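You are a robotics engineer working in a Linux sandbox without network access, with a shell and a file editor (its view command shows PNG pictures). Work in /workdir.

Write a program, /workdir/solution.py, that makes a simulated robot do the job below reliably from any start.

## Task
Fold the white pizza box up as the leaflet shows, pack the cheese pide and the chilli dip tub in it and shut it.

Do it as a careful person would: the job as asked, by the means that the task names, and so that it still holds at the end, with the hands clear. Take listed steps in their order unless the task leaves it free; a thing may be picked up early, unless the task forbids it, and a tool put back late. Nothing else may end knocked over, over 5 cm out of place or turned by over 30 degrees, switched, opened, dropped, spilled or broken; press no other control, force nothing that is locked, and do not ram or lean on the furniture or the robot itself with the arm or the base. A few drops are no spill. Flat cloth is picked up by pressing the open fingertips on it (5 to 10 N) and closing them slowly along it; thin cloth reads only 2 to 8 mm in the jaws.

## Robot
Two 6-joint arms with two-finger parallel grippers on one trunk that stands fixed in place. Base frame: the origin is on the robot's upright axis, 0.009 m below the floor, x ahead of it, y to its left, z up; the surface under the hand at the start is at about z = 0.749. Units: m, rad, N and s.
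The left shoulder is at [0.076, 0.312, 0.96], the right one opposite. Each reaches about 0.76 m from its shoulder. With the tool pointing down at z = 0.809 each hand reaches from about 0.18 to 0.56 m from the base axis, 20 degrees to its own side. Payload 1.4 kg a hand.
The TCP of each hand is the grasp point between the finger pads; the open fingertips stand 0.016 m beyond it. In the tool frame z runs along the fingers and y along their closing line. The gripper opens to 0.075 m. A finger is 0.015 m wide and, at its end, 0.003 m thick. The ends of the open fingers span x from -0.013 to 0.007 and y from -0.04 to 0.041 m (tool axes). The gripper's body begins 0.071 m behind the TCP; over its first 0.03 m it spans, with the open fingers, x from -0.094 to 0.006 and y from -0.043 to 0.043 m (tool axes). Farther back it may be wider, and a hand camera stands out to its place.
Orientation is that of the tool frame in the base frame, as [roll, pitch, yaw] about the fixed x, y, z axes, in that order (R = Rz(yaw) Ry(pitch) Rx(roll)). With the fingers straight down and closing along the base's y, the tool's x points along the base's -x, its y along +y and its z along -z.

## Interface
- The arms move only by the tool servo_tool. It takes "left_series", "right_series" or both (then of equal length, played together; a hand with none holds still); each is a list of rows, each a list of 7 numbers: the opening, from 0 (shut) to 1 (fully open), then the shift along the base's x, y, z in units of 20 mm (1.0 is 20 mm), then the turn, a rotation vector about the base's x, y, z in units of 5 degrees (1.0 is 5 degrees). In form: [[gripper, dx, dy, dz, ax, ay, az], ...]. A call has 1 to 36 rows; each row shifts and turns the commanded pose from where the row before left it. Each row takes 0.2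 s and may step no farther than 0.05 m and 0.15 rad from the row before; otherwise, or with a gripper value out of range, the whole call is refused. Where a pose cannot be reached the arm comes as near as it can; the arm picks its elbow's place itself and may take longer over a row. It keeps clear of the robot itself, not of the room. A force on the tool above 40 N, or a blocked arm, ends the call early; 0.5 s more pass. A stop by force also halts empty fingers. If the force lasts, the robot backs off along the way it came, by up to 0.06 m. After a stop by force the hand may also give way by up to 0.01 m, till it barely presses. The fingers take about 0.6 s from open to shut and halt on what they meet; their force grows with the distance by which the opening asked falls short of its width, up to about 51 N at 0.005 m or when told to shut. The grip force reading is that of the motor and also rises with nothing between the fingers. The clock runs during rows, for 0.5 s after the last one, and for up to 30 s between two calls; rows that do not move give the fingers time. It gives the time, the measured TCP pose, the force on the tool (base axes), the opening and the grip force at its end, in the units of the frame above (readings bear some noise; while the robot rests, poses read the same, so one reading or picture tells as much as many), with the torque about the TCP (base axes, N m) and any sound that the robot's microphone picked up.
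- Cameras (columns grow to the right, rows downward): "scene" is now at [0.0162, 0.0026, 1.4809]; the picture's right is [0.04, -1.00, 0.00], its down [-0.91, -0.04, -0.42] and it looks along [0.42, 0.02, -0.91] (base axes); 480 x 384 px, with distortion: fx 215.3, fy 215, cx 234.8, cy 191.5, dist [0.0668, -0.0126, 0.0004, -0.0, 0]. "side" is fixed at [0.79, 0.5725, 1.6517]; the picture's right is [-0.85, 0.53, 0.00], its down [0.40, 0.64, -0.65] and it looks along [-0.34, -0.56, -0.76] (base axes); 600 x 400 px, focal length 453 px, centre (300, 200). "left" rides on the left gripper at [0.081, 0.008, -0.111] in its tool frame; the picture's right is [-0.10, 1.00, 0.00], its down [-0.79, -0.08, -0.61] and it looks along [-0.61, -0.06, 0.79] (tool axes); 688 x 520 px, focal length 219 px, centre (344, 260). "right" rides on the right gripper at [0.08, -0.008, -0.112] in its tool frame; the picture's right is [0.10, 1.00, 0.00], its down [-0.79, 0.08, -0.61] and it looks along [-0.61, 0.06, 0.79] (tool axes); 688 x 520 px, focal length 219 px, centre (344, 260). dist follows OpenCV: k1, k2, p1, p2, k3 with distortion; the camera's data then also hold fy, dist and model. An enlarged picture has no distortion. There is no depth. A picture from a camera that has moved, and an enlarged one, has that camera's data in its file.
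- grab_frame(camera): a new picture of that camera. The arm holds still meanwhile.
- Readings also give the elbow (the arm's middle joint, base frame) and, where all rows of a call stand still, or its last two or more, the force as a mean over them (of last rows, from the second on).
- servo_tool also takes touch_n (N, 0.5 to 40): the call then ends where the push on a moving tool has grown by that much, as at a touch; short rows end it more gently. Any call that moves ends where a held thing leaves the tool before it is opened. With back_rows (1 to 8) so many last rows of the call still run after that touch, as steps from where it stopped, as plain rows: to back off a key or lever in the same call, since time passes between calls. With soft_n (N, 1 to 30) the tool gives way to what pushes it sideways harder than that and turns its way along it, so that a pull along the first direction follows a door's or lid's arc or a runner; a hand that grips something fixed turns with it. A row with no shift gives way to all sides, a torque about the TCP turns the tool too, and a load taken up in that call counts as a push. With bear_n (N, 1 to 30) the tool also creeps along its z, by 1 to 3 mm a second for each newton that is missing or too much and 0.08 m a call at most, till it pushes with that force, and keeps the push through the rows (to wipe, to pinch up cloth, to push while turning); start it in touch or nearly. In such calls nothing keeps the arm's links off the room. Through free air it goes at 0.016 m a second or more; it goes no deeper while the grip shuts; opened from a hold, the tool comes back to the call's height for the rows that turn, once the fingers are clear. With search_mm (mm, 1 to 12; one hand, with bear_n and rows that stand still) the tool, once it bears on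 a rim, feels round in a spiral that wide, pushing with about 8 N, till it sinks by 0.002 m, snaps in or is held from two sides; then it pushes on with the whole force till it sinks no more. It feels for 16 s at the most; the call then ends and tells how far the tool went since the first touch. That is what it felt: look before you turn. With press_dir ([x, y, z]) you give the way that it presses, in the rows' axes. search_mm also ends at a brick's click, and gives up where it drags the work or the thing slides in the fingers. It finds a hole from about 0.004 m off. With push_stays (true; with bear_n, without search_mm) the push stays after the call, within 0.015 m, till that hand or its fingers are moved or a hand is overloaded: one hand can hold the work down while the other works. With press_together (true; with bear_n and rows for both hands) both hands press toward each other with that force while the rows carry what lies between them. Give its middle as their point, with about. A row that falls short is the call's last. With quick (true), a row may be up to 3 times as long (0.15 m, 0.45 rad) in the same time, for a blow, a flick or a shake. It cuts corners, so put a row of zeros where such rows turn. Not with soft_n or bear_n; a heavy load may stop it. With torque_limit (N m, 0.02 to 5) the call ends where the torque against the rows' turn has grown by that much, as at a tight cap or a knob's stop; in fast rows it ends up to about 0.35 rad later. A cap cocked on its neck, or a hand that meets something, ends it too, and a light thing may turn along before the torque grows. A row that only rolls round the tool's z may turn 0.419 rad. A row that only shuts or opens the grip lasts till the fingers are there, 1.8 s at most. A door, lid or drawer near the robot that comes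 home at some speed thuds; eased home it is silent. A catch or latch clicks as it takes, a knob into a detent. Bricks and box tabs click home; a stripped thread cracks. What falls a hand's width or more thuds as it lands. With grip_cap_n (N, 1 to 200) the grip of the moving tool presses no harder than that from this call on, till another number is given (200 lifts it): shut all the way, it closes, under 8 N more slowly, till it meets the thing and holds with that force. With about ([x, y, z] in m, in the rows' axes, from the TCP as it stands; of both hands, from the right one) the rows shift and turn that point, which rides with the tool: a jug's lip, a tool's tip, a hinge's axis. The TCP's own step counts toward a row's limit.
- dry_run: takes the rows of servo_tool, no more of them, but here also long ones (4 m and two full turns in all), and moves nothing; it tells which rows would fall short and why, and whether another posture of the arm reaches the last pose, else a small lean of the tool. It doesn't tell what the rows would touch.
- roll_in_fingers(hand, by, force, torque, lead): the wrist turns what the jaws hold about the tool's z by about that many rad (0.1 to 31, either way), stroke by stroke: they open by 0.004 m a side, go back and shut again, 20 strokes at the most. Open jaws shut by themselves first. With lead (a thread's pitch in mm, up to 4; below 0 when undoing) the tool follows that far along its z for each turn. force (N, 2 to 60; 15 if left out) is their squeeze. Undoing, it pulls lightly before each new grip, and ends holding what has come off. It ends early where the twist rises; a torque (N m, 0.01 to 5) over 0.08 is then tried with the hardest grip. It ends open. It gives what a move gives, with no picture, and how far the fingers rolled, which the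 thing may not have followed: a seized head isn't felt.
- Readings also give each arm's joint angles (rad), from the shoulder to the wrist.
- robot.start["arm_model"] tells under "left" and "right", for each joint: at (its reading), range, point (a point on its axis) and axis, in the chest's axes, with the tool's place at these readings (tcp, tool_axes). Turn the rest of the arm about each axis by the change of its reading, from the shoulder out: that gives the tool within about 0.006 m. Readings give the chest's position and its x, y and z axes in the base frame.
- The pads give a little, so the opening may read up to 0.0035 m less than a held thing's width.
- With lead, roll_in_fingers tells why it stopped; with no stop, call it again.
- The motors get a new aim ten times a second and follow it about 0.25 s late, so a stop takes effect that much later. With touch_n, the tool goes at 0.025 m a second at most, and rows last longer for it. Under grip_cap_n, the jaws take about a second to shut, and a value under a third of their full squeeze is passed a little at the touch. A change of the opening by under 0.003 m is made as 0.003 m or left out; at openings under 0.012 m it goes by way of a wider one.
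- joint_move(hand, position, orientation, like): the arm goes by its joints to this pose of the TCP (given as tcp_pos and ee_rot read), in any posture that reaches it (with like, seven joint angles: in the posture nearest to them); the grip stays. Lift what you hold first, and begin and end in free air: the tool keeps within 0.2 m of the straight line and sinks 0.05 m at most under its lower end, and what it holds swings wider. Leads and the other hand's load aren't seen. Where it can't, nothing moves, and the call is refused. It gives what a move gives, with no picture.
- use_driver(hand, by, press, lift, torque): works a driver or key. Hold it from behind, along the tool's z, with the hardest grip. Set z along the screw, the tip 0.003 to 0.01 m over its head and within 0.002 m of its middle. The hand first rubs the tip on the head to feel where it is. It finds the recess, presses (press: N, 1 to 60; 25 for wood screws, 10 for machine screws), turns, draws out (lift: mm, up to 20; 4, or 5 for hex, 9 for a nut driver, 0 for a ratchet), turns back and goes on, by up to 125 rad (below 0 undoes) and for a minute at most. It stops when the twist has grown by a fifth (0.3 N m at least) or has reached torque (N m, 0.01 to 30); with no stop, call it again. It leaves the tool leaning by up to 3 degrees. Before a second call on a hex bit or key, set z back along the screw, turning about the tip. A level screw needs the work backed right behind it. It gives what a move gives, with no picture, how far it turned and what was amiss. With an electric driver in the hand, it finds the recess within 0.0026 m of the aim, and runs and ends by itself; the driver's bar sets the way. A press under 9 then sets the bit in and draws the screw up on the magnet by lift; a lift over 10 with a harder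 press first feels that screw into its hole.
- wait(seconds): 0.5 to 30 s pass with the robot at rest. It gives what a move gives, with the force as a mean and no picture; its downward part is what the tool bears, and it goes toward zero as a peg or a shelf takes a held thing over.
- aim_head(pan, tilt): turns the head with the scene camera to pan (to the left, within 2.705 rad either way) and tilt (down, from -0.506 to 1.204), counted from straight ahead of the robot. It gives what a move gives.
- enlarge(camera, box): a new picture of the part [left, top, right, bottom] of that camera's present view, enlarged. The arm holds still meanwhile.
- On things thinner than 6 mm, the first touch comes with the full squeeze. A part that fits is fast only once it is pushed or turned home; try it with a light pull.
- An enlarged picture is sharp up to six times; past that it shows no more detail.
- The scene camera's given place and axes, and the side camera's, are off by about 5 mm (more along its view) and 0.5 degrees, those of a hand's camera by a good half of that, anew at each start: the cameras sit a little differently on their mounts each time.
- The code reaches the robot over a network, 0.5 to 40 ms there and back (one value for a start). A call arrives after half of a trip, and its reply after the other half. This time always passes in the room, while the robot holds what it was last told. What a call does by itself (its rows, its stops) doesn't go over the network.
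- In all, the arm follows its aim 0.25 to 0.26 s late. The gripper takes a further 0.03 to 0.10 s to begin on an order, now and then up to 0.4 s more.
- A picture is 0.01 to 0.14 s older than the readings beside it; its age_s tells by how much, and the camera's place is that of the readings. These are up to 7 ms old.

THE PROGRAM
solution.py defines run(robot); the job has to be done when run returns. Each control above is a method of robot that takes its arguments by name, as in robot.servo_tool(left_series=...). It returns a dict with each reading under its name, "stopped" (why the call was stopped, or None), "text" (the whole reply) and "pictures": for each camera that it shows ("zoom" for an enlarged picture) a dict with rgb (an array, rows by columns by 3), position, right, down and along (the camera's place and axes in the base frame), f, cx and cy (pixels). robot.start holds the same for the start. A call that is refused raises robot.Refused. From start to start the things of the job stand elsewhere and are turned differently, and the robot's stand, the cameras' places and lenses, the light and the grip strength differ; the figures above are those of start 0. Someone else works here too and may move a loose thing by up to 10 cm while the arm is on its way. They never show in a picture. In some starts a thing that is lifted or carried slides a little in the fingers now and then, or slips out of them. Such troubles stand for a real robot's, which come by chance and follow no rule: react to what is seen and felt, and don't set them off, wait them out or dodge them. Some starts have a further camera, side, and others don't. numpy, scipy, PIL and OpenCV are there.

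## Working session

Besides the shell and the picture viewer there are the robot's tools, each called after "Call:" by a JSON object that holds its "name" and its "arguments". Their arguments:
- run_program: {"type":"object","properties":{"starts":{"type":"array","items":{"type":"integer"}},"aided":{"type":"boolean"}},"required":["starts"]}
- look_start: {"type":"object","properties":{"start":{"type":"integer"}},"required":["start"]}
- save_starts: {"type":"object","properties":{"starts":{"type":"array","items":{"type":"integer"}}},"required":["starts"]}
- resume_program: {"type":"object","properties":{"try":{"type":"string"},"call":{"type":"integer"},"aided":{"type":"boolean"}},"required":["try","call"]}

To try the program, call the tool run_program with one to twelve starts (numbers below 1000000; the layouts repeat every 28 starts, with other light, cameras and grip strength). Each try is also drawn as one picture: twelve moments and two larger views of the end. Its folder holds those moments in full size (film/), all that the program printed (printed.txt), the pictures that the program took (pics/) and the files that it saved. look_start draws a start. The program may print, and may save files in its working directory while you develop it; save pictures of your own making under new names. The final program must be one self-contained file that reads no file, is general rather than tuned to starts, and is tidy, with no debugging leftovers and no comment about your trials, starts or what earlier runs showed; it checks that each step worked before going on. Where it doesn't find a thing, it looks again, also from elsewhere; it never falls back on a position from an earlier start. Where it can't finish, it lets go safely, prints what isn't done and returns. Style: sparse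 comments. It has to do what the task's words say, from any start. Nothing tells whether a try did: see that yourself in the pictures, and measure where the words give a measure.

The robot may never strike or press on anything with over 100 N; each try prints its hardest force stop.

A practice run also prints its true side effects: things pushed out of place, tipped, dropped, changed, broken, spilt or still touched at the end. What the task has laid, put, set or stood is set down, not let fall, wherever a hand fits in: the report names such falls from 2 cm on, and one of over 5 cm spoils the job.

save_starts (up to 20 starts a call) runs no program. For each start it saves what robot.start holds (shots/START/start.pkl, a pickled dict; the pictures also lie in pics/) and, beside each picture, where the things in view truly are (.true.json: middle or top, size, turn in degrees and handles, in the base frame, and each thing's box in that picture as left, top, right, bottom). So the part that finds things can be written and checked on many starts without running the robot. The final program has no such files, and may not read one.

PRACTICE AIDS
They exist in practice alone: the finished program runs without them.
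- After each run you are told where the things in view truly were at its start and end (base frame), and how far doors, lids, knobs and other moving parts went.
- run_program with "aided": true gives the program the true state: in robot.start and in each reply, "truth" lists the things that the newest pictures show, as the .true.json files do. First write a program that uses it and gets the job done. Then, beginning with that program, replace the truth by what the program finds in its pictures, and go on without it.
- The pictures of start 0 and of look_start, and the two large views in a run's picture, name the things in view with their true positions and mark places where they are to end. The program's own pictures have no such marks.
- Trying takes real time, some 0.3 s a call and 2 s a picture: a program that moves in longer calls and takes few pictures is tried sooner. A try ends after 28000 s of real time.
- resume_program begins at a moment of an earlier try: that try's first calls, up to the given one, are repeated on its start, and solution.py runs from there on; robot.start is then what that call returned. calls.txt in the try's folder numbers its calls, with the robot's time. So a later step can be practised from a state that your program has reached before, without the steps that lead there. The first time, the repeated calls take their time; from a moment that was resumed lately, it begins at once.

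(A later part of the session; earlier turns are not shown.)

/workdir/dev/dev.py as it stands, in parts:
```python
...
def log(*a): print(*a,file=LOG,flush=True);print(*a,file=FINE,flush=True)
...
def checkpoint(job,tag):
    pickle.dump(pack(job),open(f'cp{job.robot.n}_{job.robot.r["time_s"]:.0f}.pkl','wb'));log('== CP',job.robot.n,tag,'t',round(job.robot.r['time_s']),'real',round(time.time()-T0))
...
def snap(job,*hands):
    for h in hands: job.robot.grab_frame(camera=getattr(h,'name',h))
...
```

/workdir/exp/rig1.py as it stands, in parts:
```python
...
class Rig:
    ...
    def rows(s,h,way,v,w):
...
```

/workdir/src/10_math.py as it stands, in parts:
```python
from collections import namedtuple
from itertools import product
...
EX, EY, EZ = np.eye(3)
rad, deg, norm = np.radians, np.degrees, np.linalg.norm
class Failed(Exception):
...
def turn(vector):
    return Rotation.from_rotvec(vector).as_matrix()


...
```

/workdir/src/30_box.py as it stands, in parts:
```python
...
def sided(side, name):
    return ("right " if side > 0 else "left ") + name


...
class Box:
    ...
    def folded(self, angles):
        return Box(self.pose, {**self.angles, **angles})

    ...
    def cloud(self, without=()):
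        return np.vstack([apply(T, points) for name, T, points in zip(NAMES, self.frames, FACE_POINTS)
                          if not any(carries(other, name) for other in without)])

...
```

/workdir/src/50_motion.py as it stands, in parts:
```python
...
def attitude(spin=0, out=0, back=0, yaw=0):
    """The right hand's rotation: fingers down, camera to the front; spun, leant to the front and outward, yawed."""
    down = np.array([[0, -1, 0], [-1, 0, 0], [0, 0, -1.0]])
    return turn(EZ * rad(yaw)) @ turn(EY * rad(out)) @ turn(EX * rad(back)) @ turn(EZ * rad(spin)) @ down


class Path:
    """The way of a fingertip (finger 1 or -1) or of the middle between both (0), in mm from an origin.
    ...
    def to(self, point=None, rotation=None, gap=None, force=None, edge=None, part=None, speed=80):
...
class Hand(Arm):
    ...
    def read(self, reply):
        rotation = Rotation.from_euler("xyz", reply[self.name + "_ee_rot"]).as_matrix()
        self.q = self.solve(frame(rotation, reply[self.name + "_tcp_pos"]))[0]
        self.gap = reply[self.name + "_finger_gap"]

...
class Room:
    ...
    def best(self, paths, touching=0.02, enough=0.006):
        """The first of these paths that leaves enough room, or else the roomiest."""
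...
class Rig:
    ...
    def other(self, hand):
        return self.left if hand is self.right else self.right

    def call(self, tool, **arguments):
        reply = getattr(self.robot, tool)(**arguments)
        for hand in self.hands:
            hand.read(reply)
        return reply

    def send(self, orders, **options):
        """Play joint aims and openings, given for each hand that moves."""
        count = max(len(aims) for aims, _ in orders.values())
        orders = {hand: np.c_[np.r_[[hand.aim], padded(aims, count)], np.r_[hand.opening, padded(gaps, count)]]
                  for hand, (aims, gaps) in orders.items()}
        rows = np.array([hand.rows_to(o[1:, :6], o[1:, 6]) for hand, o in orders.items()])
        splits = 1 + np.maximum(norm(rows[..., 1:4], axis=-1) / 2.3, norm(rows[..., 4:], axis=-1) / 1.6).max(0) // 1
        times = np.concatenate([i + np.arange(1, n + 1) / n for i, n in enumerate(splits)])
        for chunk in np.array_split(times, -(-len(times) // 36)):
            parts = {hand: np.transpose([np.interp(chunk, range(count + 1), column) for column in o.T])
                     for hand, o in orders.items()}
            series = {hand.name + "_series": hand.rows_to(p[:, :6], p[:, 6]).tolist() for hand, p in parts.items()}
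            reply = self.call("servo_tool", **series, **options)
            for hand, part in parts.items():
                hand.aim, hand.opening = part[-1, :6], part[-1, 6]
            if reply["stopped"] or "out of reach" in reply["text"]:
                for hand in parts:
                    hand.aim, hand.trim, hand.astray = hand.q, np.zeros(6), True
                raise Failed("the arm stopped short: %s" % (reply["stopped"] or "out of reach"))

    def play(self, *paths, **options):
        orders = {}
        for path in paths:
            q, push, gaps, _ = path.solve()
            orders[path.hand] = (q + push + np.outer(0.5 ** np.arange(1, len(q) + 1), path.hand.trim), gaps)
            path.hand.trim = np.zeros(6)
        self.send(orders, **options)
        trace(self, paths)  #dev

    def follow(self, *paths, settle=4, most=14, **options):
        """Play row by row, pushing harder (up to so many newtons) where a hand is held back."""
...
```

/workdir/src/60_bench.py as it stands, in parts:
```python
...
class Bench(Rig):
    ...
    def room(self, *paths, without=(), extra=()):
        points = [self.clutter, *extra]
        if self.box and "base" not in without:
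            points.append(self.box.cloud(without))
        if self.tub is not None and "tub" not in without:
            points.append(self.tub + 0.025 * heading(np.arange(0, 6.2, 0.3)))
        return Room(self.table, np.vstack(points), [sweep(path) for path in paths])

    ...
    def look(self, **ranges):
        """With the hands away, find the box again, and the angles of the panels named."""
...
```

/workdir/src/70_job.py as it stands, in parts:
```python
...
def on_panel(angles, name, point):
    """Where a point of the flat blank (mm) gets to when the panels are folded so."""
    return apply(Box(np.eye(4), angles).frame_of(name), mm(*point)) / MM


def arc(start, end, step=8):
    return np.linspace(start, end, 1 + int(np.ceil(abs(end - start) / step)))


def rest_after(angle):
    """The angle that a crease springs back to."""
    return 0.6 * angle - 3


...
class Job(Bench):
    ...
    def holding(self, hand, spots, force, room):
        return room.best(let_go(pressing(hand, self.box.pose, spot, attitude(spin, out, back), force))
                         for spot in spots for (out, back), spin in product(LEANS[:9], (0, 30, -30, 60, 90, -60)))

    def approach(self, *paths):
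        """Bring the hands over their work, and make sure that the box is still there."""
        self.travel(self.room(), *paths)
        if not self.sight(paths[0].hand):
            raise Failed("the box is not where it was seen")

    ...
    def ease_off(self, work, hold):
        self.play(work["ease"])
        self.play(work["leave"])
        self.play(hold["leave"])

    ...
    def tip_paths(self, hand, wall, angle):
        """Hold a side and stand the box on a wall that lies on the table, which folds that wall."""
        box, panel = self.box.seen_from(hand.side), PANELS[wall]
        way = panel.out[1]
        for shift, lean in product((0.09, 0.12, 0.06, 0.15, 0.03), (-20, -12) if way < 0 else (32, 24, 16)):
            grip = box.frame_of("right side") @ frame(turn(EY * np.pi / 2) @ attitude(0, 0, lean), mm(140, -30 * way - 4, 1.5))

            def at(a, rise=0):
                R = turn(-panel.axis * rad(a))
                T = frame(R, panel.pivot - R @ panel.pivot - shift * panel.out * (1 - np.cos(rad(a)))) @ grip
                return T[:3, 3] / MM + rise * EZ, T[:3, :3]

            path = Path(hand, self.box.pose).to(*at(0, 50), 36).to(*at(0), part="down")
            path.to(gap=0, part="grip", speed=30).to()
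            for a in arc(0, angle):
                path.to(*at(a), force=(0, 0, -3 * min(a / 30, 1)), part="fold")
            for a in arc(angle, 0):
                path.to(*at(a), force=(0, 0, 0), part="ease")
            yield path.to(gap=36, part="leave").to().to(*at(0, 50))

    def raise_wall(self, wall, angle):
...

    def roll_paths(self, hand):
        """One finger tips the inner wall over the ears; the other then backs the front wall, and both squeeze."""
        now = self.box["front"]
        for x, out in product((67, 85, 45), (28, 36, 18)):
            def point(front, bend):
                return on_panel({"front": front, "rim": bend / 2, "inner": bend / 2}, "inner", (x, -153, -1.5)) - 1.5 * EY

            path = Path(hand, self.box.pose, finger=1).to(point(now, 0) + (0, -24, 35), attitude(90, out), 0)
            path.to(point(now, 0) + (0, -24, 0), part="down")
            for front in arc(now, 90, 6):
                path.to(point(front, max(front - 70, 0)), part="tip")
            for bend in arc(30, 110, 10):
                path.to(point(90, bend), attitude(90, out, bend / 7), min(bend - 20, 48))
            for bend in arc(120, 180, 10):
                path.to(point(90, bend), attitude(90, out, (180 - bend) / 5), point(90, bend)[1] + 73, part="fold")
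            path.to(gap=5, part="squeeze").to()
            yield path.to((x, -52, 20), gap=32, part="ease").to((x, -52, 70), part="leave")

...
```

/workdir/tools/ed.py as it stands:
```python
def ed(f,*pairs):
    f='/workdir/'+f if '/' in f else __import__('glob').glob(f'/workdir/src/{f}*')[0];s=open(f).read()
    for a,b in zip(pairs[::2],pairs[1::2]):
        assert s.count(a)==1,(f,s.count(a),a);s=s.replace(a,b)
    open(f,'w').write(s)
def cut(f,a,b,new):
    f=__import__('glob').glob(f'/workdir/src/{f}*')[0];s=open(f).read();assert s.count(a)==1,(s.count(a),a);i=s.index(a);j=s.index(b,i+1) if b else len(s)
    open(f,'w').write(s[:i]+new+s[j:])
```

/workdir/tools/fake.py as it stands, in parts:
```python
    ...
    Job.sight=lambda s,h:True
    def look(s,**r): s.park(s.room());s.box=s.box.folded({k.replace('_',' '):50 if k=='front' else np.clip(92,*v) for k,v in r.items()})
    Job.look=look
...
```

```bash
cd /workdir && python3 - <<'E'
exec(open('tools/ed.py').read())
cut('70','    def roll_paths',None,'''    def crease_paths(self, hand, angle):
        """With one fingertip in the crease along the top of the front wall, turn the inner wall inward."""
        front, now = self.box["front"], self.box["rim"]
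        for x, out, first in product((45, 70, 95), (20, 30), (18, 8)):
            def at(rim, slope, rise=0):
                rotation = turn(EX * rad(90 - slope)) @ attitude(90, out)
                return on_panel({"front": front, "rim": rim}, "rim", (x, -118.5, 3)) - rise * rotation[:, 2], rotation

            start = max(90 - first, front + now)
            path = Path(hand, self.box.pose, finger=1).to(*at(now, start, 65), 60, edge=5)
            path.to(*at(now, start, 5), part="down").to(*at(now, start), part="seat")
            counter = -3.5 * turn(-EX * rad(front))[:, 2]
            path.to(gap=30, part="grip").to(gap=4, force=counter, speed=20)
            for slope in arc(start, front + angle, 10):
                path.to(*at(slope - front, slope), part="fold")
            slope = front + rest_after(angle)
            path.to(*at(slope - front, slope), force=(0, 0, 0), part="ease").to(gap=30).to(path.rows[-1].point + 12 * EY)
            yield path.to(at(slope - front, slope, 65)[0] + 12 * EY, part="leave")

    def front_work(self, paths, *arguments):
        pairs = zip(*(paths(hand, *arguments) for hand in self.hands))
        work = self.room(without=["front"]).best((path for pair in pairs for path in pair), touching=0.04)
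        swept = self.box.folded({"front": 90, "rim": 90, "inner": 0}).cloud()
        hold = self.holding(self.other(work.hand), [(x, y) for x in (10, 30, 50) for y in (10, 25)], 24,
                            self.room(work, extra=[swept]))
        self.approach(work, hold)
        self.play(work["down"], hold["press"], grip_cap_n=35)
        return work, hold

    def crease_rim(self):
        work, hold = self.front_work(self.crease_paths, 100)
        self.follow(work["seat"], most=3)
        self.play(work["grip"])
        self.follow(work["fold"], settle=1, most=7)
        self.call("wait", seconds=5)
        self.ease_off(work, hold)
        self.box = self.box.folded({"rim": 50})
        self.look(front=(20, 70), rim=(0, 80))

    def roll_paths(self, hand):
        """One finger tips the inner wall over the ears; the other then backs the front wall, and both squeeze."""
        now = [self.box[name] for name in ("front", "rim", "inner")]
        for x, out in product((45, 67, 85), (28, 36, 18)):
            def point(*angles):
                return on_panel(dict(zip(("front", "rim", "inner"), angles)), "inner", (x, -151, -1.5)) - 1.5 * EY

            def leaning(back):
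                return turn(EX * rad(back)) @ attitude(90, out)

            path = Path(hand, self.box.pose, finger=1).to(point(*now) + (0, -16, 35), leaning(0), 20, edge=5)
            path.to(point(*now) + (0, -16, 0), part="down")
            for t in np.linspace(0, 1, 10):
                path.to(point(*np.add(now, t * np.subtract((86, 90, 10), now))), leaning(15 * t), 20 + 28 * t, part="tip")
            for inner in arc(20, 90, 10):
                spot = point(89, 90, inner)
                path.to(spot, leaning(min(20, 30 - inner / 3)), spot[1] + 74, part="fold")
            path.to(gap=5, part="squeeze").to()
            yield path.to((x, -52, 20), gap=32, part="ease").to((x, -52, 70), part="leave")

    def roll_front(self):
        work, hold = self.front_work(self.roll_paths)
        self.follow(work["tip"], settle=0)
        snap(self, work.hand)  #dev
        self.follow(work["fold"], settle=1)
        snap(self, work.hand)  #dev
        self.play(work["squeeze"])
        snap(self, work.hand)  #dev
        self.ease_off(work, hold)
        snap(self, work.hand)  #dev
        self.box = self.box.folded({"front": 90, "rim": 90, "inner": 90})
        self.look()
''')
ed('50','''            if reply["stopped"] or "out of reach" in reply["text"]:''','''            if "held thing left" in (reply["stopped"] or ""):
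                log("    left tool", reply["left_ft_force"], reply["right_ft_force"])  #dev
                done = int(re.search(r"row (\\d+)", reply["stopped"])[1])
                for hand in parts:
                    hand.aim = hand.q
                first = int(np.ceil(chunk[min(done, len(chunk)) - 1]))
                return self.send({hand: (o[first:, :6], o[first:, 6]) for hand, o in orders.items()}, **options)
            if reply["stopped"] or "out of reach" in reply["text"]:''')
ed('10','from collections','import re\nfrom collections')
E
tools/build <<'E'
def script(job,resumed):
    job.box=job.box.folded({'right front ear':89})
    job.crease_rim()
    checkpoint(job,'creased')
    job.roll_front()
    checkpoint(job,'rolled')
    job.raise_wall('back',55)
    checkpoint(job,'back')
E
tools/fk 25 runs/027_start25/cp295*
```

```text
 why 0 left reach -0.06 fold [ 0.77 1.27 0.83 1.59 0.82 -1.02] plate -28 down h76
 why 5 right things 4 fold h46 plate -28 down h76
 why 10 left reach -0.02 fold [ 0.73 1.2 0.97 1.56 0.85 -1.07] things -3 fold h46 plate -8 down h76
 why 15 right things -5 fold h46 plate -28 down h76
 why 20 left things -5 fold h46 plate -19 down h76 ERROR Failed('no way for the hand within reach') [('crease_rim', 1267), ('front_work', 1258), ('best', 662)] 
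```

Call:
{"name": "resume_program", "arguments": {"try": "027_start25", "call": 295, "aided": true}}

```text
start 25: the program ran to its end; ended at 601 s after 0 calls; force stops 0; side effects: none; picture: runs/029_start25/film.png
truly, at the start (base frame, m): white pizza box middle [0.47, -0.112, 0.747], turned -96.0 degrees; cheese pide middle [0.39, 0.215, 0.763], turned -36.0 degrees; white pizza box inside top [0.471, -0.112, 0.749], turned -96.0 degrees; chilli dip tub middle [0.371, -0.325, 0.762], turned -95.0 degrees; white pizza box right front ear middle [0.359, -0.246, 0.747], turned to -0.0 degrees (shut 90.0, open 0.0); white pizza box left front ear middle [0.388, 0.041, 0.747], turned to -0.0 degrees (shut 90.0, open 0.0); white pizza box inner wall middle [0.325, -0.097, 0.747], turned to 0.0 degrees (shut 90.0, open 0.0); white pizza box right side middle [0.455, -0.256, 0.747], turned to 0.0 degrees (shut 90.0, open 0.0); white pizza box wall top middle [0.35, -0.1, 0.747], turned to -0.0 degrees (shut 90.0, open 0.0); white pizza box front wall middle [0.376, -0.103, 0.747], turned to -0.0 degrees (shut 90.0, open 0.0); white pizza box left side middle [0.484, 0.031, 0.747], turned to 0.0 degrees (shut 90.0, open 0.0); pide board middle [0.39, 0.215, 0.749], turned -124.0 degrees; white pizza box right back ear middle [0.548, -0.265, 0.747], turned to 0.0 degrees (shut 90.0, open 0.0); white pizza box back wall middle [0.563, -0.122, 0.747], turned to -0.0 degrees (shut 90.0, open 0.0); white pizza box left back ear middle [0.578, 0.021, 0.747], turned to 0.0 degrees (shut 90.0, open 0.0); white pizza box right lid wing middle [0.641, -0.265, 0.747], turned to 0.0 degrees (shut 90.0, open 0.0)
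truly, at the end (base frame, m): white pizza box middle [0.363, -0.081, 0.747], turned -99.0 degrees; cheese pide middle [0.39, 0.215, 0.763], turned -36.0 degrees; white pizza box inside top [0.364, -0.082, 0.749], turned -99.0 degrees; chilli dip tub middle [0.41, -0.376, 0.762], turned -96.0 degrees; white pizza box right side middle [0.343, -0.204, 0.77], turned to 84.0 degrees (shut 90.0, open 0.0); white pizza box right front ear middle [0.28, -0.165, 0.773], turned to 89.3 degrees (shut 90.0, open 0.0); pide board middle [0.39, 0.215, 0.749], turned -124.0 degrees; white pizza box right back ear middle [0.413, -0.189, 0.772], turned to 92.6 degrees (shut 90.0, open 0.0)
truly, parts that move: white pizza box right front ear turns from 90 (shut) to 0 (open) degrees: -0 at the start, -0 to 89.3 on the way, 89.3 at the end; white pizza box left front ear turns from 90 (shut) to 0 (open) degrees: -0 at the start, -0 to -0 on the way, -0 at the end; white pizza box inner wall turns from 90 (shut) to 0 (open) degrees: 0 at the start, 0 to 0 on the way, 0 at the end; white pizza box right side turns from 90 (shut) to 0 (open) degrees: 0 at the start, 0 to 84 on the way, 84 at the end; white pizza box wall top turns from 90 (shut) to 0 (open) degrees: -0 at the start, -0 to -0 on the way, -0 at the end; white pizza box front wall turns from 90 (shut) to 0 (open) degrees: -0 at the start, -0 to -0 on the way, -0 at the end; white pizza box left side turns from 90 (shut) to 0 (open) degrees: 0 at the start, 0 to 0 on the way, 0 at the end; white pizza box right back ear turns from 90 (shut) to 0 (open) degrees: 0 at the start, 0 to 92.6 on the way, 92.6 at the end
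```

```bash
cd /workdir && grep -v plan runs/029*/fine.txt | sed 's/  */ /g' | cut -c1-170
```

```text
resume /workdir/runs/027_start25/cp295_601.pkl
 why 0 left reach -0.06 fold [ 0.77 1.27 0.83 1.59 0.82 -1.02] plate -28 down h76
 why 5 right things 4 fold h46 plate -28 down h76
 why 10 left reach -0.02 fold [ 0.73 1.2 0.97 1.56 0.85 -1.07] things -3 fold h46 plate -8 down h76
 why 15 right things -5 fold h46 plate -28 down h76
 why 20 left things -5 fold h46 plate -19 down h76
ERROR Failed('no way for the hand within reach') [('crease_rim', 1267), ('front_work', 1258), ('best', 662)]
```

```bash
cd /workdir && python3 - <<'E'
exec(open('tools/ed.py').read())
ed('70','''shift * panel.out * (1 - np.cos(rad(a)))) @ grip''','''shift * panel.out * np.interp(a, (15, 55, 90), (0, 1, 0.9))) @ grip''',
'''force=(0, 0, -3 * min(a / 30, 1)), part="fold")''','''force=(0, 0, -np.interp(a, (0, 20, 55, 75), (0, 2, 2, 7))), part="fold")''')
cut('70','        for x, out, first in product((45, 70, 95)','    def front_work','''        for x, out, twist in product((35, 20, 50), (20, 30, 10), (32, 38, 44)):
            def at(wall, slope):
                return on_panel({"front": wall}, "front", (x, -118.5, 3)), turn(EX * rad(90 - slope)) @ attitude(90, out)

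            seat, rotation = at(front, front + now + twist)
            path = Path(hand, self.box.pose, finger=1).to(seat + (0, 5, 60), at(front, 95)[1], 62, edge=5)
            path.to(seat + (0, 2, 30), gap=56, part="down").to(seat + 5 * EZ, rotation, 44).to(seat, part="seat")
            path.to(gap=25, part="grip").to(gap=4, force=(0, -2.5, -2.5), speed=20)
            for t in np.linspace(0, 1, 6):
                path.to(*at(front + t * (36 - front), (1 - t) * (front + now + twist) + t * (36 + angle)), part="fold")
            seat, rotation = at(front, front + rest_after(angle))
            path.to(seat, rotation, force=(0, 0, 0), part="ease").to(seat + 12 * EY, gap=30, speed=30)
            yield path.to(seat + (0, 12, 70), part="leave")

''')
ed('70','self.crease_paths, 100)','self.crease_paths, 88)','for x in (10, 30, 50) for y in (10, 25)]','for x in (10, 30, 50, 70) for y in (10, 25)]')
E
tools/build <<'E'
def script(job,resumed):
    job.box=job.box.folded({'right front ear':89})
    job.raise_wall('front',92)
    checkpoint(job,'front')
    job.crease_rim()
    checkpoint(job,'creased')
    job.roll_front()
    checkpoint(job,'rolled')
    job.raise_wall('back',55)
    checkpoint(job,'back')
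E
sed -i "s/50 if k=='front' else/48 if k in('front','rim') else/" tools/fake.py
tools/fk 25 runs/027_start25/cp283*
```

```text
 plan left 8 #14 == CP 292 front t 13 real 0 plan left 19 #0 plan right 7 #312 == CP 308 creased t 37 real 3 plan left 14 #0 plan right 13 #30 == CP 337 rolled t 64 real 3 plan left 18 #0 == CP 346 back t 76 real 3 
```

Call:
{"name": "resume_program", "arguments": {"try": "027_start25", "call": 283, "aided": true}}

```text
start 25: the program ran to its end; ended at 718 s after 83 calls; force stops 0; side effects: none; picture: runs/030_start25/film.png
truly, at the start (base frame, m): white pizza box middle [0.47, -0.112, 0.747], turned -96.0 degrees; cheese pide middle [0.39, 0.215, 0.763], turned -36.0 degrees; white pizza box inside top [0.471, -0.112, 0.749], turned -96.0 degrees; chilli dip tub middle [0.371, -0.325, 0.762], turned -95.0 degrees; white pizza box right front ear middle [0.359, -0.246, 0.747], turned to -0.0 degrees (shut 90.0, open 0.0); white pizza box left front ear middle [0.388, 0.041, 0.747], turned to -0.0 degrees (shut 90.0, open 0.0); white pizza box inner wall middle [0.325, -0.097, 0.747], turned to 0.0 degrees (shut 90.0, open 0.0); white pizza box right side middle [0.455, -0.256, 0.747], turned to 0.0 degrees (shut 90.0, open 0.0); white pizza box wall top middle [0.35, -0.1, 0.747], turned to -0.0 degrees (shut 90.0, open 0.0); white pizza box front wall middle [0.376, -0.103, 0.747], turned to -0.0 degrees (shut 90.0, open 0.0); white pizza box left side middle [0.484, 0.031, 0.747], turned to 0.0 degrees (shut 90.0, open 0.0); pide board middle [0.39, 0.215, 0.749], turned -124.0 degrees; white pizza box right back ear middle [0.548, -0.265, 0.747], turned to 0.0 degrees (shut 90.0, open 0.0);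 white pizza box back wall middle [0.563, -0.122, 0.747], turned to -0.0 degrees (shut 90.0, open 0.0); white pizza box left back ear middle [0.578, 0.021, 0.747], turned to 0.0 degrees (shut 90.0, open 0.0); white pizza box right lid wing middle [0.641, -0.265, 0.747], turned to 0.0 degrees (shut 90.0, open 0.0)
truly, at the end (base frame, m): white pizza box middle [0.428, -0.079, 0.747], turned -98.0 degrees; cheese pide middle [0.39, 0.215, 0.763], turned -36.0 degrees; white pizza box inside top [0.43, -0.079, 0.749], turned -98.0 degrees; chilli dip tub middle [0.41, -0.376, 0.762], turned -96.0 degrees; white pizza box right side middle [0.41, -0.201, 0.77], turned to 84.1 degrees (shut 90.0, open 0.0); white pizza box right front ear middle [0.346, -0.163, 0.773], turned to 89.1 degrees (shut 90.0, open 0.0); white pizza box right back ear middle [0.48, -0.186, 0.772], turned to 92.2 degrees (shut 90.0, open 0.0); pide board middle [0.39, 0.215, 0.749], turned -124.0 degrees; white pizza box right lid wing middle [0.593, -0.238, 0.747], turned to 0.8 degrees (shut 90.0, open 0.0)
truly, parts that move: white pizza box right front ear turns from 90 (shut) to 0 (open) degrees: -0 at the start, -0 to 153.7 on the way, 89.1 at the end; white pizza box left front ear turns from 90 (shut) to 0 (open) degrees: -0 at the start, -0 to 90.7 on the way, 89.6 at the end; white pizza box inner wall turns from 90 (shut) to 0 (open) degrees: 0 at the start, 0 to 103.1 on the way, 56 at the end; white pizza box right side turns from 90 (shut) to 0 (open) degrees: 0 at the start, 0 to 84.8 on the way, 84.1 at the end; white pizza box wall top turns from 90 (shut) to 0 (open) degrees: -0 at the start, -0 to 16 on the way, 4.6 at the end; white pizza box front wall turns from 90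 (shut) to 0 (open) degrees: -0 at the start, -0 to 75 on the way, 19.5 at the end; white pizza box left side turns from 90 (shut) to 0 (open) degrees: 0 at the start, 0 to 80.8 on the way, 79.3 at the end; white pizza box right back ear turns from 90 (shut) to 0 (open) degrees: 0 at the start, 0 to 92.9 on the way, 92.2 at the end
```

```bash
cd /workdir && cat > tools/fine <<'E'
#!/bin/bash
d=$(ls -d /workdir/runs/*${2}|tail -1); grep -Ev "plan|${1:-^$}" $d/fine.txt | sed 's/  */ /g' | cut -c1-170
E
chmod +x tools/fine; tools/fine
```

```text
resume /workdir/runs/027_start25/cp283_568.pkl
 sight left 221 1.3
 l.down (125 29 23) e(-1 3 4) F(0 0 -1) 
 l.grip (125 27 20) e(0 1 1) F(0 0 0) g2 
 l.fold (121 45 105) e(-4 3 7) F(3 -5 -5) g2 front=75 LS=81 box+[43 -8 69 -3 75]
 l.ease (124 31 32) e(-1 5 13) F(-1 0 -3) g2 front=41 back=12 lid=3 LS=77 box+[-55 9 -47 -1 -59]
 l.leave (126 26 64) e(1 0 -6) F(0 0 1) back=-0 lid=0 box+[ 0 0 -22 0 -16]
 look 295 394/461 [362. -83.] -99 [-3. -1.] front=41/40 RS=83/84 RF=91/89 RB=93/93 LS=76/77 LF=89/89 LB=90/89
== CP 295 front t 603 real 79
 sight left 203 1.4
 l.down (35 -104 36) e(0 3 -2) F(0 0 2) r.press (47 27 4) e(-3 2 1) F(1 0 -24) 
 0 l.seat (34 -103 35) e(-1 3 2) F(0 0 0) 
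 1 l.seat (35 -106 33) e(0 1 0) F(0 0 0) 
 l.seat (35 -106 33) e(0 1 0) F(0 0 0) 
 l.grip (35 -117 35) e(0 -11 2) F(0 0 -5) g14 front=27 rim=16 inner=24
 !! 303 stopped in row 1 (left hand): the held thing left the tool; the commanded pose is now the measured one
 left tool [-0.7, 1.1, 3.5] [-1.1, -1.3, 1.0]
 0 l.fold (32 -116 35) e(-3 -9 2) F(0 -1 -4) inner=38
 1 l.fold (33 -116 32) e(-2 -9 -1) F(1 0 -3) front=24 inner=49
 2 l.fold (34 -115 31) e(-1 -8 -1) F(2 0 -3) front=25 inner=57
 !! 307 stopped in row 1 (left hand): the held thing left the tool; the commanded pose is now the measured one
 left tool [-0.8, 0.5, 2.3] [-0.2, 0.3, 0.4]
 !! 308 stopped in row 1 (left hand): the held thing left the tool; the commanded pose is now the measured one
 left tool [-0.1, 0.0, 1.4] [-0.2, 0.1, 0.4]
 3 l.fold (33 -108 36) e(-2 -1 5) F(1 0 -4) front=38 rim=12 inner=55
 4 l.fold (35 -110 32) e(0 -2 1) F(2 0 -4) front=32 inner=67
 5 l.fold (37 -111 30) e(2 -3 0) F(2 1 -4) front=30 inner=76 box+[2 2 0 1 0]
 6 l.fold (37 -111 30) e(2 -2 0) F(1 1 -4) front=30 inner=77 box+[2 2 0 1 0]
 l.fold (37 -111 30) e(2 -2 0) F(1 1 -4) front=30 inner=77 box+[2 2 0 1 0]
 l.ease (38 -94 28) e(3 0 -5) F(0 0 2) front=34 rim=5 inner=43 box+[4 0 0 0 0]
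 l.leave (39 -95 96) e(4 -1 -7) F(0 0 3) 
 r.leave (-35 120 130) e(-85 95 60) F(25 -11 -3) 
 look 318 370/501 [368. -81.] -98 [-3. -1.] front=42/34 rim=58/5 inner=0/43 RS=84/84 RF=91/89 RB=93/93 LS=76/77 LF=93/89 LB=91/89
== CP 318 creased t 646 real 121
 sight left 201 2.3
 l.down (47 -119 65) e(2 1 -1) F(0 0 0) r.press (-11 63 14) e(-21 53 11) F(2 -2 -26) 
 0 l.tip (48 -104 63) e(3 0 -3) F(0 0 1) box+[-1 -2 0 0 0]
 1 l.tip (47 -98 64) e(2 -3 -4) F(0 0 2) box+[-1 -2 0 0 0]
 2 l.tip (46 -91 66) e(1 -4 -3) F(1 0 2) front=38 box+[-1 -2 0 0 0]
 3 l.tip (45 -81 68) e(0 -1 0) F(0 0 2) front=43 box+[-1 -2 0 0 0]
 4 l.tip (44 -73 70) e(-1 -2 3) F(-1 1 0) front=46 box+[-1 -2 0 0 0]
 5 l.tip (42 -66 68) e(-3 -2 4) F(-1 2 -2) front=49 inner=49 box+[-1 -2 0 0 0]
 6 l.tip (42 -61 64) e(-3 -4 3) F(-1 4 -4) front=50 rim=7 inner=54 box+[-1 -2 0 0 0]
 7 l.tip (41 -55 63) e(-4 -4 6) F(-2 6 -8) front=50 rim=9 inner=64 box+[ 0 -2 0 0 0]
 8 l.tip (40 -48 59) e(-5 -2 7) F(-3 8 -11) front=46 rim=14 inner=91 box+[ 1 -3 0 0 0]
 9 l.tip (42 -46 43) e(-3 -4 -4) F(-2 8 -9) front=18 rim=9 inner=103 LS=79 box+[15 -8 0 -3 0]
 l.tip (42 -46 43) e(-3 -4 -4) F(-2 8 -9) front=18 rim=9 inner=103 LS=79 box+[15 -8 0 -3 0]
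 0 l.fold (58 -33 34) e(13 6 -7) F(-1 5 -4) front=13 rim=6 inner=69 box+[31 -8 0 -8 0]
 1 l.fold (57 -34 30) e(12 7 -6) F(-1 1 0) g32 rim=5 inner=58 box+[33 -9 0 -8 0]
 2 l.fold (44 -36 33) e(-1 8 1) F(-1 0 1) g32 rim=5 inner=57 box+[33 -9 0 -8 0]
 3 l.fold (42 -41 31) e(-3 5 3) F(0 -1 1) front=20 rim=5 inner=56 box+[33 -9 0 -8 0]
 4 l.fold (45 -50 24) e(0 1 -1) F(0 -1 1) front=20 rim=5 inner=56 box+[33 -9 0 -8 0]
 5 l.fold (44 -53 23) e(-1 1 1) F(0 -1 2) front=20 rim=5 inner=56 box+[33 -9 0 -8 0]
 6 l.fold (44 -60 21) e(-1 -1 1) F(0 0 1) rim=4 inner=56 box+[33 -9 0 -8 0]
 7 l.fold (44 -60 21) e(-1 3 2) F(0 -1 0) rim=5 inner=59 box+[32 -9 0 -8 0]
 8 l.fold (44 -61 21) e(-1 3 2) F(0 -1 0) rim=5 inner=59 box+[32 -9 0 -8 0]
 l.fold (44 -61 21) e(-1 3 2) F(0 -1 0) rim=5 inner=59 box+[32 -9 0 -8 0]
 !! 344 stopped in row 2 (left hand): the held thing left the tool; the commanded pose is now the measured one
 left tool [-1.0, 1.1, 0.7] [1.5, 0.1, 0.2]
 l.squeeze (42 -61 22) e(-3 2 3) F(0 0 0) box+[10 18 0 11 0]
 l.ease (44 -50 20) e(-1 2 0) F(0 0 0) inner=56
 l.leave (47 -55 66) e(2 -3 -4) F(1 0 2) 
 r.leave (-78 115 136) e(-88 105 66) F(18 -7 -13) 
 look 354 274/376 [424. -80.] -98 [-4. -1.] front=95/20 rim=90/5 inner=90/56 RS=84/84 RF=92/89 RB=92/92 LS=78/79 LF=90/90 LB=89/89
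== CP 354 rolled t 688 real 166
 sight right 214 0.8
 r.down (31 71 95) e(-92 105 76) F(22 -17 7) 
 r.grip (31 72 96) e(-93 106 76) F(23 -18 7) 
 r.fold (35 41 162) e(-88 105 64) F(7 -6 -22) 
 r.ease (30 72 97) e(-94 106 77) F(23 -18 7) 
 r.leave (32 68 138) e(-91 102 69) F(28 -24 12) 
 look 366 276/378 [425. -80.] -98 [-3. -1.] front=95/20 rim=90/5 inner=90/56 RS=84/84 RF=92/89 RB=92/92 LS=78/79 LF=90/90 LB=89/89
== CP 366 back t 718 real 184
```

```bash
cd /workdir && python3 - <<'E'
exec(open('tools/ed.py').read())
cut('70','    def crease_paths',None,'''    def bracing(self, hand, room):
        """Hold a side upright, pressing the box onto the table."""
        x = on_panel({"right side": self.box[sided(hand.side, "side")]}, "right side", (140, 0, 1.5))[0]

        def path(y, back):
            way = Path(hand, self.box.pose).to((x, y, 70), attitude(0, 0, back), 36)
            way.to((x, y, 14), part="press").to((122, y, 4), speed=40).to((121.5, y, 3), gap=0, force=(0, 0, -2), speed=30)
            way.to().to(force=(0, 0, -20))
            return way.to(force=(0, 0, 0), part="leave").to(gap=36).to().to((x, y, 70))

        return room.best((path(*place) for place in ((8, 0), (14, 10), (20, 20))), touching=0.05)

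    def roll_paths(self, hand):
        """One finger tips the inner wall over the ears; the other then backs the front wall, and both squeeze."""
        now = self.box["front"]
        for x, out in product((20, 45, 67), (28, 36, 18)):
            def point(front, bend):
                rim = min(0.85 * bend, 90)
                edge = on_panel({"front": front, "rim": rim, "inner": bend - rim}, "inner", (x, -165, 0))
                return edge + turn(-EX * rad(max(front + bend, 110))) @ (0, 12, -1) - 1.5 * EY

            def leaning(back):
                return turn(EX * rad(back)) @ attitude(90, out)

            path = Path(hand, self.box.pose, finger=1).to(point(now, 0) + (0, -10, 35), leaning(0), 0, edge=4)
            path.to(point(now, 0) + (0, -8, -4), part="down")
            for front in arc(now, 90, 6):
                path.to(point(front, max(front - 70, 0) / 2), part="tip")
            for bend in arc(20, 110, 10):
                path.to(point(90, bend), leaning(bend / 7), min(bend - 20, 48))
            for bend in arc(120, 180, 10):
                path.to(point(90, bend), leaning((180 - bend) / 4), point(90, bend)[1] + 74, part="fold")
            path.to(gap=5, part="squeeze").to()
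            yield path.to((x, -52, 20), gap=32, part="ease").to((x, -52, 70), part="leave")

    def roll_front(self):
        work = self.room(without=["front"]).best(p for pair in zip(*map(self.roll_paths, self.hands)) for p in pair)
        hold = self.bracing(self.other(work.hand), self.room(work))
        self.approach(work, hold)
        self.play(work["down"], hold["press"], grip_cap_n=35)
        self.follow(work["tip"], settle=1, most=10)
        snap(self, work.hand)  #dev
        self.follow(work["fold"], settle=1, most=12)
        snap(self, work.hand)  #dev
        self.play(work["squeeze"])
        snap(self, work.hand)  #dev
        self.ease_off(work, hold)
        snap(self, work.hand)  #dev
        self.box = self.box.folded({"front": 90, "rim": 90, "inner": 90})
        self.look()
''')
cut('50','            if "held thing left"','    def play','''            if reply["stopped"] or "out of reach" in reply["text"]:
                rest = {hand: (np.array([hand.aim]), np.array([hand.opening])) for hand in self.hands}
                for hand in self.hands if reply["stopped"] else parts:
                    hand.aim = hand.q
                slip = re.search(r"row (\\d+).*held thing left", reply["stopped"] or "")
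                if not slip:
                    for hand in parts:
                        hand.trim, hand.astray = np.zeros(6), True
                    raise Failed("the arm stopped short: %s" % (reply["stopped"] or "out of reach"))
                first = int(np.ceil(chunk[min(int(slip[1]), len(chunk)) - 1]))
                return self.send({**rest, **{hand: (o[first:, :6], o[first:, 6]) for hand, o in orders.items()}})

''')
E
tools/build <<'E'
def script(job,resumed):
    job.roll_front()
    checkpoint(job,'rolled')
    job.raise_wall('back',55)
    checkpoint(job,'back')
E
tools/fk 25 runs/030_start25/cp295*
```

```text
 plan left 7 #2 plan right 6 #0 == CP 333 rolled t 34 real 1 plan left 17 #0 == CP 342 back t 45 real 1 
```

Call:
{"name": "resume_program", "arguments": {"try": "030_start25", "call": 295, "aided": true}}

```text
start 25: the program ran to its end; ended at 687 s after 58 calls; force stops 0; side effects: none; picture: runs/031_start25/film.png
truly, at the start (base frame, m): white pizza box middle [0.47, -0.112, 0.747], turned -96.0 degrees; cheese pide middle [0.39, 0.215, 0.763], turned -36.0 degrees; white pizza box inside top [0.471, -0.112, 0.749], turned -96.0 degrees; chilli dip tub middle [0.371, -0.325, 0.762], turned -95.0 degrees; white pizza box right front ear middle [0.359, -0.246, 0.747], turned to -0.0 degrees (shut 90.0, open 0.0); white pizza box left front ear middle [0.388, 0.041, 0.747], turned to -0.0 degrees (shut 90.0, open 0.0); white pizza box inner wall middle [0.325, -0.097, 0.747], turned to 0.0 degrees (shut 90.0, open 0.0); white pizza box right side middle [0.455, -0.256, 0.747], turned to 0.0 degrees (shut 90.0, open 0.0); white pizza box wall top middle [0.35, -0.1, 0.747], turned to -0.0 degrees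 (shut 90.0, open 0.0); white pizza box front wall middle [0.376, -0.103, 0.747], turned to -0.0 degrees (shut 90.0, open 0.0); white pizza box left side middle [0.484, 0.031, 0.747], turned to 0.0 degrees (shut 90.0, open 0.0); pide board middle [0.39, 0.215, 0.749], turned -124.0 degrees; white pizza box right back ear middle [0.548, -0.265, 0.747], turned to 0.0 degrees (shut 90.0, open 0.0); white pizza box back wall middle [0.563, -0.122, 0.747], turned to -0.0 degrees (shut 90.0, open 0.0); white pizza box left back ear middle [0.578, 0.021, 0.747], turned to 0.0 degrees (shut 90.0, open 0.0); white pizza box right lid wing middle [0.641, -0.265, 0.747], turned to 0.0 degrees (shut 90.0, open 0.0)
truly, at the end (base frame, m): white pizza box middle [0.377, -0.08, 0.747], turned -103.0 degrees; cheese pide middle [0.39, 0.215, 0.763], turned -36.0 degrees; white pizza box inside top [0.379, -0.08, 0.749], turned -103.0 degrees; chilli dip tub middle [0.41, -0.376, 0.762], turned -96.0 degrees; white pizza box right side middle [0.351, -0.2, 0.77], turned to 86.3 degrees (shut 90.0, open 0.0); white pizza box right front ear middle [0.29, -0.157, 0.771], turned to 89.5 degrees (shut 90.0, open 0.0); pide board middle [0.39, 0.215, 0.749], turned -124.0 degrees; white pizza box right back ear middle [0.422, -0.19, 0.771], turned to 92.1 degrees (shut 90.0, open 0.0); white pizza box right lid wing middle [0.524, -0.249, 0.785], turned to 0.8 degrees (shut 90.0, open 0.0)
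truly, parts that move: white pizza box right front ear turns from 90 (shut) to 0 (open) degrees: -0 at the start, -0 to 115.7 on the way, 89.5 at the end; white pizza box left front ear turns from 90 (shut) to 0 (open) degrees: -0 at the start, -0 to 102.4 on the way, 87.7 at the end; white pizza box inner wall turns from 90 (shut) to 0 (open) degrees: 0 at the start, 0 to 59.4 on the way, 31.6 at the end; white pizza box right side turns from 90 (shut) to 0 (open) degrees: 0 at the start, 0 to 90.4 on the way, 86.3 at the end; white pizza box wall top turns from 90 (shut) to 0 (open) degrees: -0 at the start, -0 to 97.9 on the way, 56.1 at the end; white pizza box front wall turns from 90 (shut) to 0 (open) degrees: -0 at the start, -0 to 91.6 on the way, 45.9 at the end; white pizza box left side turns from 90 (shut) to 0 (open) degrees: 0 at the start, 0 to 90.3 on the way, 78.2 at the end; white pizza box right back ear turns from 90 (shut) to 0 (open) degrees: 0 at the start, 0 to 92.9 on the way, 92.1 at the end
```

```bash
cd /workdir && tools/fine
```

```text
resume /workdir/runs/030_start25/cp295_603.pkl
 sight left 226 1.1
 l.down (19 -156 48) e(-1 2 2) F(-1 0 -1) r.press (120 11 3) e(-2 3 0) F(0 0 -20) g2 RS=90
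 0 l.tip (21 -150 49) e(1 0 -1) F(1 0 1) 
 1 l.tip (21 -146 56) e(1 -2 -1) F(0 0 1) 
 2 l.tip (21 -142 60) e(1 -5 -3) F(1 0 2) front=44
 3 l.tip (21 -133 68) e(1 -3 0) F(0 1 1) front=52
 4 l.tip (21 -125 73) e(1 -3 1) F(0 1 0) front=57
 5 l.tip (21 -117 79) e(1 -3 2) F(-1 2 -1) front=62 rim=2 inner=2
 6 l.tip (21 -108 83) e(1 -4 2) F(-2 2 -3) front=67 rim=4 inner=3
 7 l.tip (19 -93 85) e(-1 0 2) F(-2 2 -3) front=75 rim=5 inner=4
 8 l.tip (18 -79 85) e(-2 4 1) F(-1 2 -3) front=84 rim=6 inner=5
 9 l.tip (18 -68 84) e(-2 3 1) F(-1 2 -2) front=90 rim=6 inner=5
 10 l.tip (18 -67 82) e(-2 -4 0) F(-1 3 -3) front=90 rim=6 inner=5
 11 l.tip (18 -64 80) e(-2 -7 0) F(-1 4 -4) front=91 rim=10 inner=8 RF=93
 12 l.tip (18 -60 78) e(-2 -8 1) F(-2 5 -5) front=91 rim=14 inner=11 RF=108 LF=94
 13 l.tip (18 -52 74) e(-2 -5 1) F(-2 6 -6) front=92 rim=26 inner=12 RF=113 LF=96 box+[ 2 0 0 -1 0]
 14 l.tip (18 -46 69) e(-2 -2 1) F(-2 6 -6) front=92 rim=39 inner=13 RF=115 LF=98 box+[ 2 0 0 -1 0]
 15 l.tip (19 -40 63) e(-1 1 1) F(-1 6 -6) front=92 rim=52 inner=13 RF=116 LS=81 LF=101 box+[ 3 0 0 -2 0]
 16 l.tip (18 -33 60) e(-2 5 3) F(-1 6 -5) front=92 rim=61 inner=12 RF=115 LS=83 LF=102 box+[ 3 0 0 -2 0]
 17 l.tip (18 -30 58) e(-2 7 8) F(-2 6 -8) front=92 rim=63 inner=14 RF=114 LS=84 LF=102 box+[ 3 0 0 -2 0]
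 18 l.tip (17 -28 55) e(-3 8 10) F(-4 7 -11) front=92 rim=64 inner=20 RF=112 LS=84 LF=102 box+[ 3 0 0 -2 0]
 19 l.tip (16 -25 52) e(-4 12 14) F(-4 6 -11) front=91 rim=64 inner=25 RF=109 LS=85 LF=102 box+[ 3 0 0 -2 0]
 20 l.tip (14 -26 52) e(-6 11 13) F(-4 3 -10) front=91 rim=65 inner=25 RF=107 LS=85 LF=102 box+[ 3 0 0 -2 0]
 l.tip (14 -26 52) e(-6 11 13) F(-4 3 -10) front=91 rim=65 inner=25 RF=107 LS=85 LF=102 box+[ 3 0 0 -2 0]
 0 l.fold (14 -34 47) e(-6 6 13) F(-5 4 -13) inner=35 RF=101 LS=87
 1 l.fold (13 -37 41) e(-7 5 11) F(-5 4 -14) g31 rim=78 inner=39 RF=99 LS=90 LF=99
 !! 324 stopped in row 1 (left hand): the held thing left the tool; the commanded pose is now the measured one
 2 l.fold (11 -40 32) e(-9 5 6) F(-2 2 -9) g28 rim=97 inner=38 RF=92 LS=90 LF=92
 !! 326 stopped in row 1 (left hand): the held thing left the tool; the commanded pose is now the measured one
 3 l.fold (10 -42 29) e(-10 7 7) F(0 1 -9) rim=98 inner=44 RF=91 LS=90 LF=91 box+[ 1 -2 0 0 0]
 !! 328 stopped in row 1 (left hand): the held thing left the tool; the commanded pose is now the measured one
 4 l.fold (9 -47 26) e(-11 6 7) F(1 0 -8) g19 rim=98 inner=57 RF=90 LS=90 LF=90 box+[ 1 -2 0 0 0]
 5 l.fold (9 -48 27) e(-11 10 9) F(2 -2 -7) g18 rim=98 inner=59 RF=90 LS=90 LF=90 box+[ 1 -2 0 0 0]
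 6 l.fold (9 -48 27) e(-11 15 10) F(4 -4 -6) g18 rim=98 inner=59 RF=90 LS=90 LF=90 box+[ 1 -2 0 0 0]
 7 l.fold (8 -48 27) e(-12 16 10) F(5 -5 -6) g18 front=89 rim=98 inner=59 RF=90 LS=90 LF=90 box+[ 1 -2 0 0 0]
 l.fold (8 -48 27) e(-12 16 10) F(5 -5 -6) g18 front=89 rim=98 inner=59 RF=90 LS=90 LF=90 box+[ 1 -2 0 0 0]
 l.squeeze (10 -49 26) e(-10 15 9) F(3 -2 -1) g18 
 l.ease (10 -39 28) e(-10 13 8) F(2 -1 1) rim=92 inner=47
 l.leave (23 -56 63) e(3 -4 -7) F(1 0 2) front=59 rim=64 inner=35 LS=84
 r.leave (125 7 63) e(1 -1 -7) F(0 0 4) RS=87 box+[1 2 0 0 0]
 look 341 235/375 [373. -78.] -102 [-3. -1.] front=93/59 rim=90/64 inner=90/35 RS=86/86 RF=91/90 RB=92/93 LS=80/84 LF=90/88 LB=91/89
== CP 341 rolled t 655 real 115
 sight left 242 2.4
 l.down (126 -33 21) e(1 1 2) F(1 1 -1) g35 front=48 rim=57 inner=32 box+[ 6 5 0 -1 0]
 l.grip (127 -33 20) e(2 1 0) F(1 0 0) g2 LS=79
 l.fold (124 -73 94) e(-1 21 -4) F(0 -4 -3) g2 back=46 lid=3 box+[-68 12 56 -2 49]
 l.ease (122 -29 20) e(-2 5 1) F(1 -1 1) g2 back=20 lid=0 box+[ 70 -15 -55 1 -49]
 l.leave (129 -37 62) e(4 -3 -7) F(1 -1 3) front=46
 look 353 260/379 [374. -81.] -103 [-3. -1.] front=91/46 rim=90/56 inner=90/32 back=20/19 RS=86/86 RF=91/90 RB=91/92 LS=77/78 LF=91/88 LB=89/89
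== CP 353 back t 686 real 150
```

```bash
cd /workdir && ls runs/031_start25/pics/*left.png | tail -6; cat > tools/crop.py <<'E'
import sys,cv2,numpy as np
# crop.py x0 y0 x1 y1 scale cols files
x0,y0,x1,y1=map(int,sys.argv[1:5]);k=float(sys.argv[5]);cols=int(sys.argv[6])
ims=[cv2.resize(cv2.imread(f)[y0:y1,x0:x1],None,fx=k,fy=k,interpolation=cv2.INTER_CUBIC) for f in sys.argv[7:]]
h,w=max(i.shape[0] for i in ims),max(i.shape[1] for i in ims);M=np.zeros((h*-(-len(ims)//cols),w*cols,3),np.uint8)
for j,i in enumerate(ims): M[j//cols*h:,j%cols*w:][:i.shape[0],:i.shape[1]]=i
cv2.imwrite('/workdir/pics/m0.png',M)
E
python3 tools/crop.py 220 130 480 340 2.2 3 $(ls runs/031_start25/pics/*left.png | tail -5 | head -3)
```

```text
runs/031_start25/pics/356_left.png
runs/031_start25/pics/380_left.png
runs/031_start25/pics/392_left.png
runs/031_start25/pics/394_left.png
runs/031_start25/pics/398_left.png
runs/031_start25/pics/403_left.png
```

View /workdir/pics/m0.png

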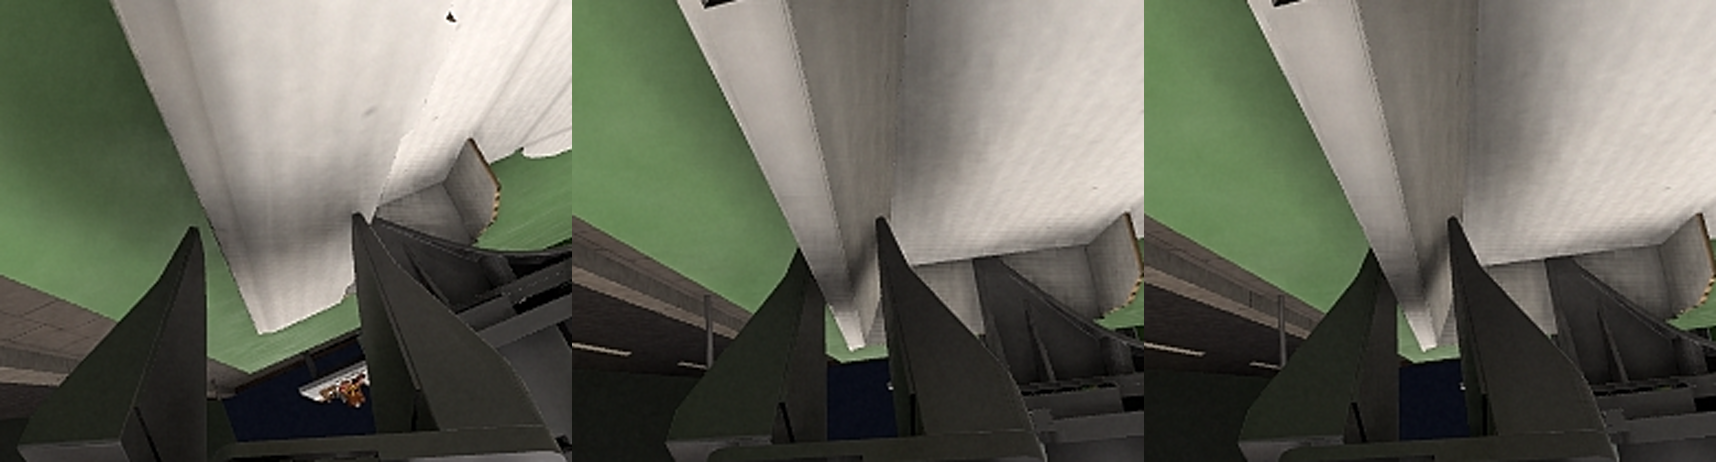

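```bash
cd /workdir && python3 - <<'E'
exec(open('tools/ed.py').read())
cut('70','    def roll_paths',None,'''    def roll_paths(self, hand):
        """One finger tips the inner wall over the ears; the other then backs the front wall, and both squeeze."""
        now = self.box["front"]
        for x, out in product((20, 45, 67), (28, 36, 18)):
            def point(front, bend):
                rim = min(0.85 * bend, 90)
                edge = on_panel({"front": front, "rim": rim, "inner": bend - rim}, "inner", (x, -165, 0))
                overlap = np.interp(bend, (115, 155), (12, 3))
                return edge + turn(-EX * rad(max(front + bend, 110))) @ (0, overlap, -1) - 1.5 * EY

            def push(force, slope):
                return force * turn(-EX * rad(slope))[:, 1]

            path = Path(hand, self.box.pose, finger=1).to(point(now, 0) + (0, -10, 35), attitude(90, out), 0, edge=4)
            path.to(point(now, 0) + (0, -8, -4), part="down")
            for front in arc(now, 90, 7):
                path.to(point(front, max(front - 70, 0) / 2), force=push(2, front - 85), part="tip")
            for bend in arc(20, 155, 9):
                front = np.interp(bend, (40, 60, 110, 140), (90, 87, 87, 89))
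                slope = np.interp(bend, (20, 55, 110, 155), (45, 90, 90, 150))
                spot = point(front, bend)
                path.to(spot, gap=min(bend - 20, spot[1] + 86), force=push(6.5, slope), part="fold")
            lifting = turn(EX * rad(-10)) @ attitude(90, out)
            path.to(rotation=lifting, gap=40)
            path.to(gap=30, force=(0, -2, 0), part="squeeze", speed=30)
            path.to((x, -62, 12), gap=8, force=(0, 0, 0), speed=20).to(rotation=attitude(90, out), gap=3, speed=30)
            yield path.to((x, -52, 12), gap=32, part="ease", speed=30).to().to((x, -52, 70), part="leave")

    def roll_front(self):
        work = self.room(without=["front"]).best(p for pair in zip(*map(self.roll_paths, self.hands)) for p in pair)
        hold = self.bracing(self.other(work.hand), self.room(work))
        self.approach(work, hold)
        self.play(work["down"], hold["press"], grip_cap_n=40)
        self.play(work["tip"])
        self.follow(work["fold"], settle=1, most=12)
        self.play(work["squeeze"])
        snap(self, work.hand)  #dev
        self.ease_off(work, hold)
        snap(self, work.hand)  #dev
        self.box = self.box.folded({"front": 90, "rim": 90, "inner": 90, "left side": 89, "right side": 89})
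        self.look()
''')
E
tools/rebuild; tools/fk 25 runs/030_start25/cp295*
```

```text
 plan left 7 #2 plan right 6 #0 == CP 325 rolled t 32 real 0 plan left 10 #6 == CP 334 back t 44 real 0 
```

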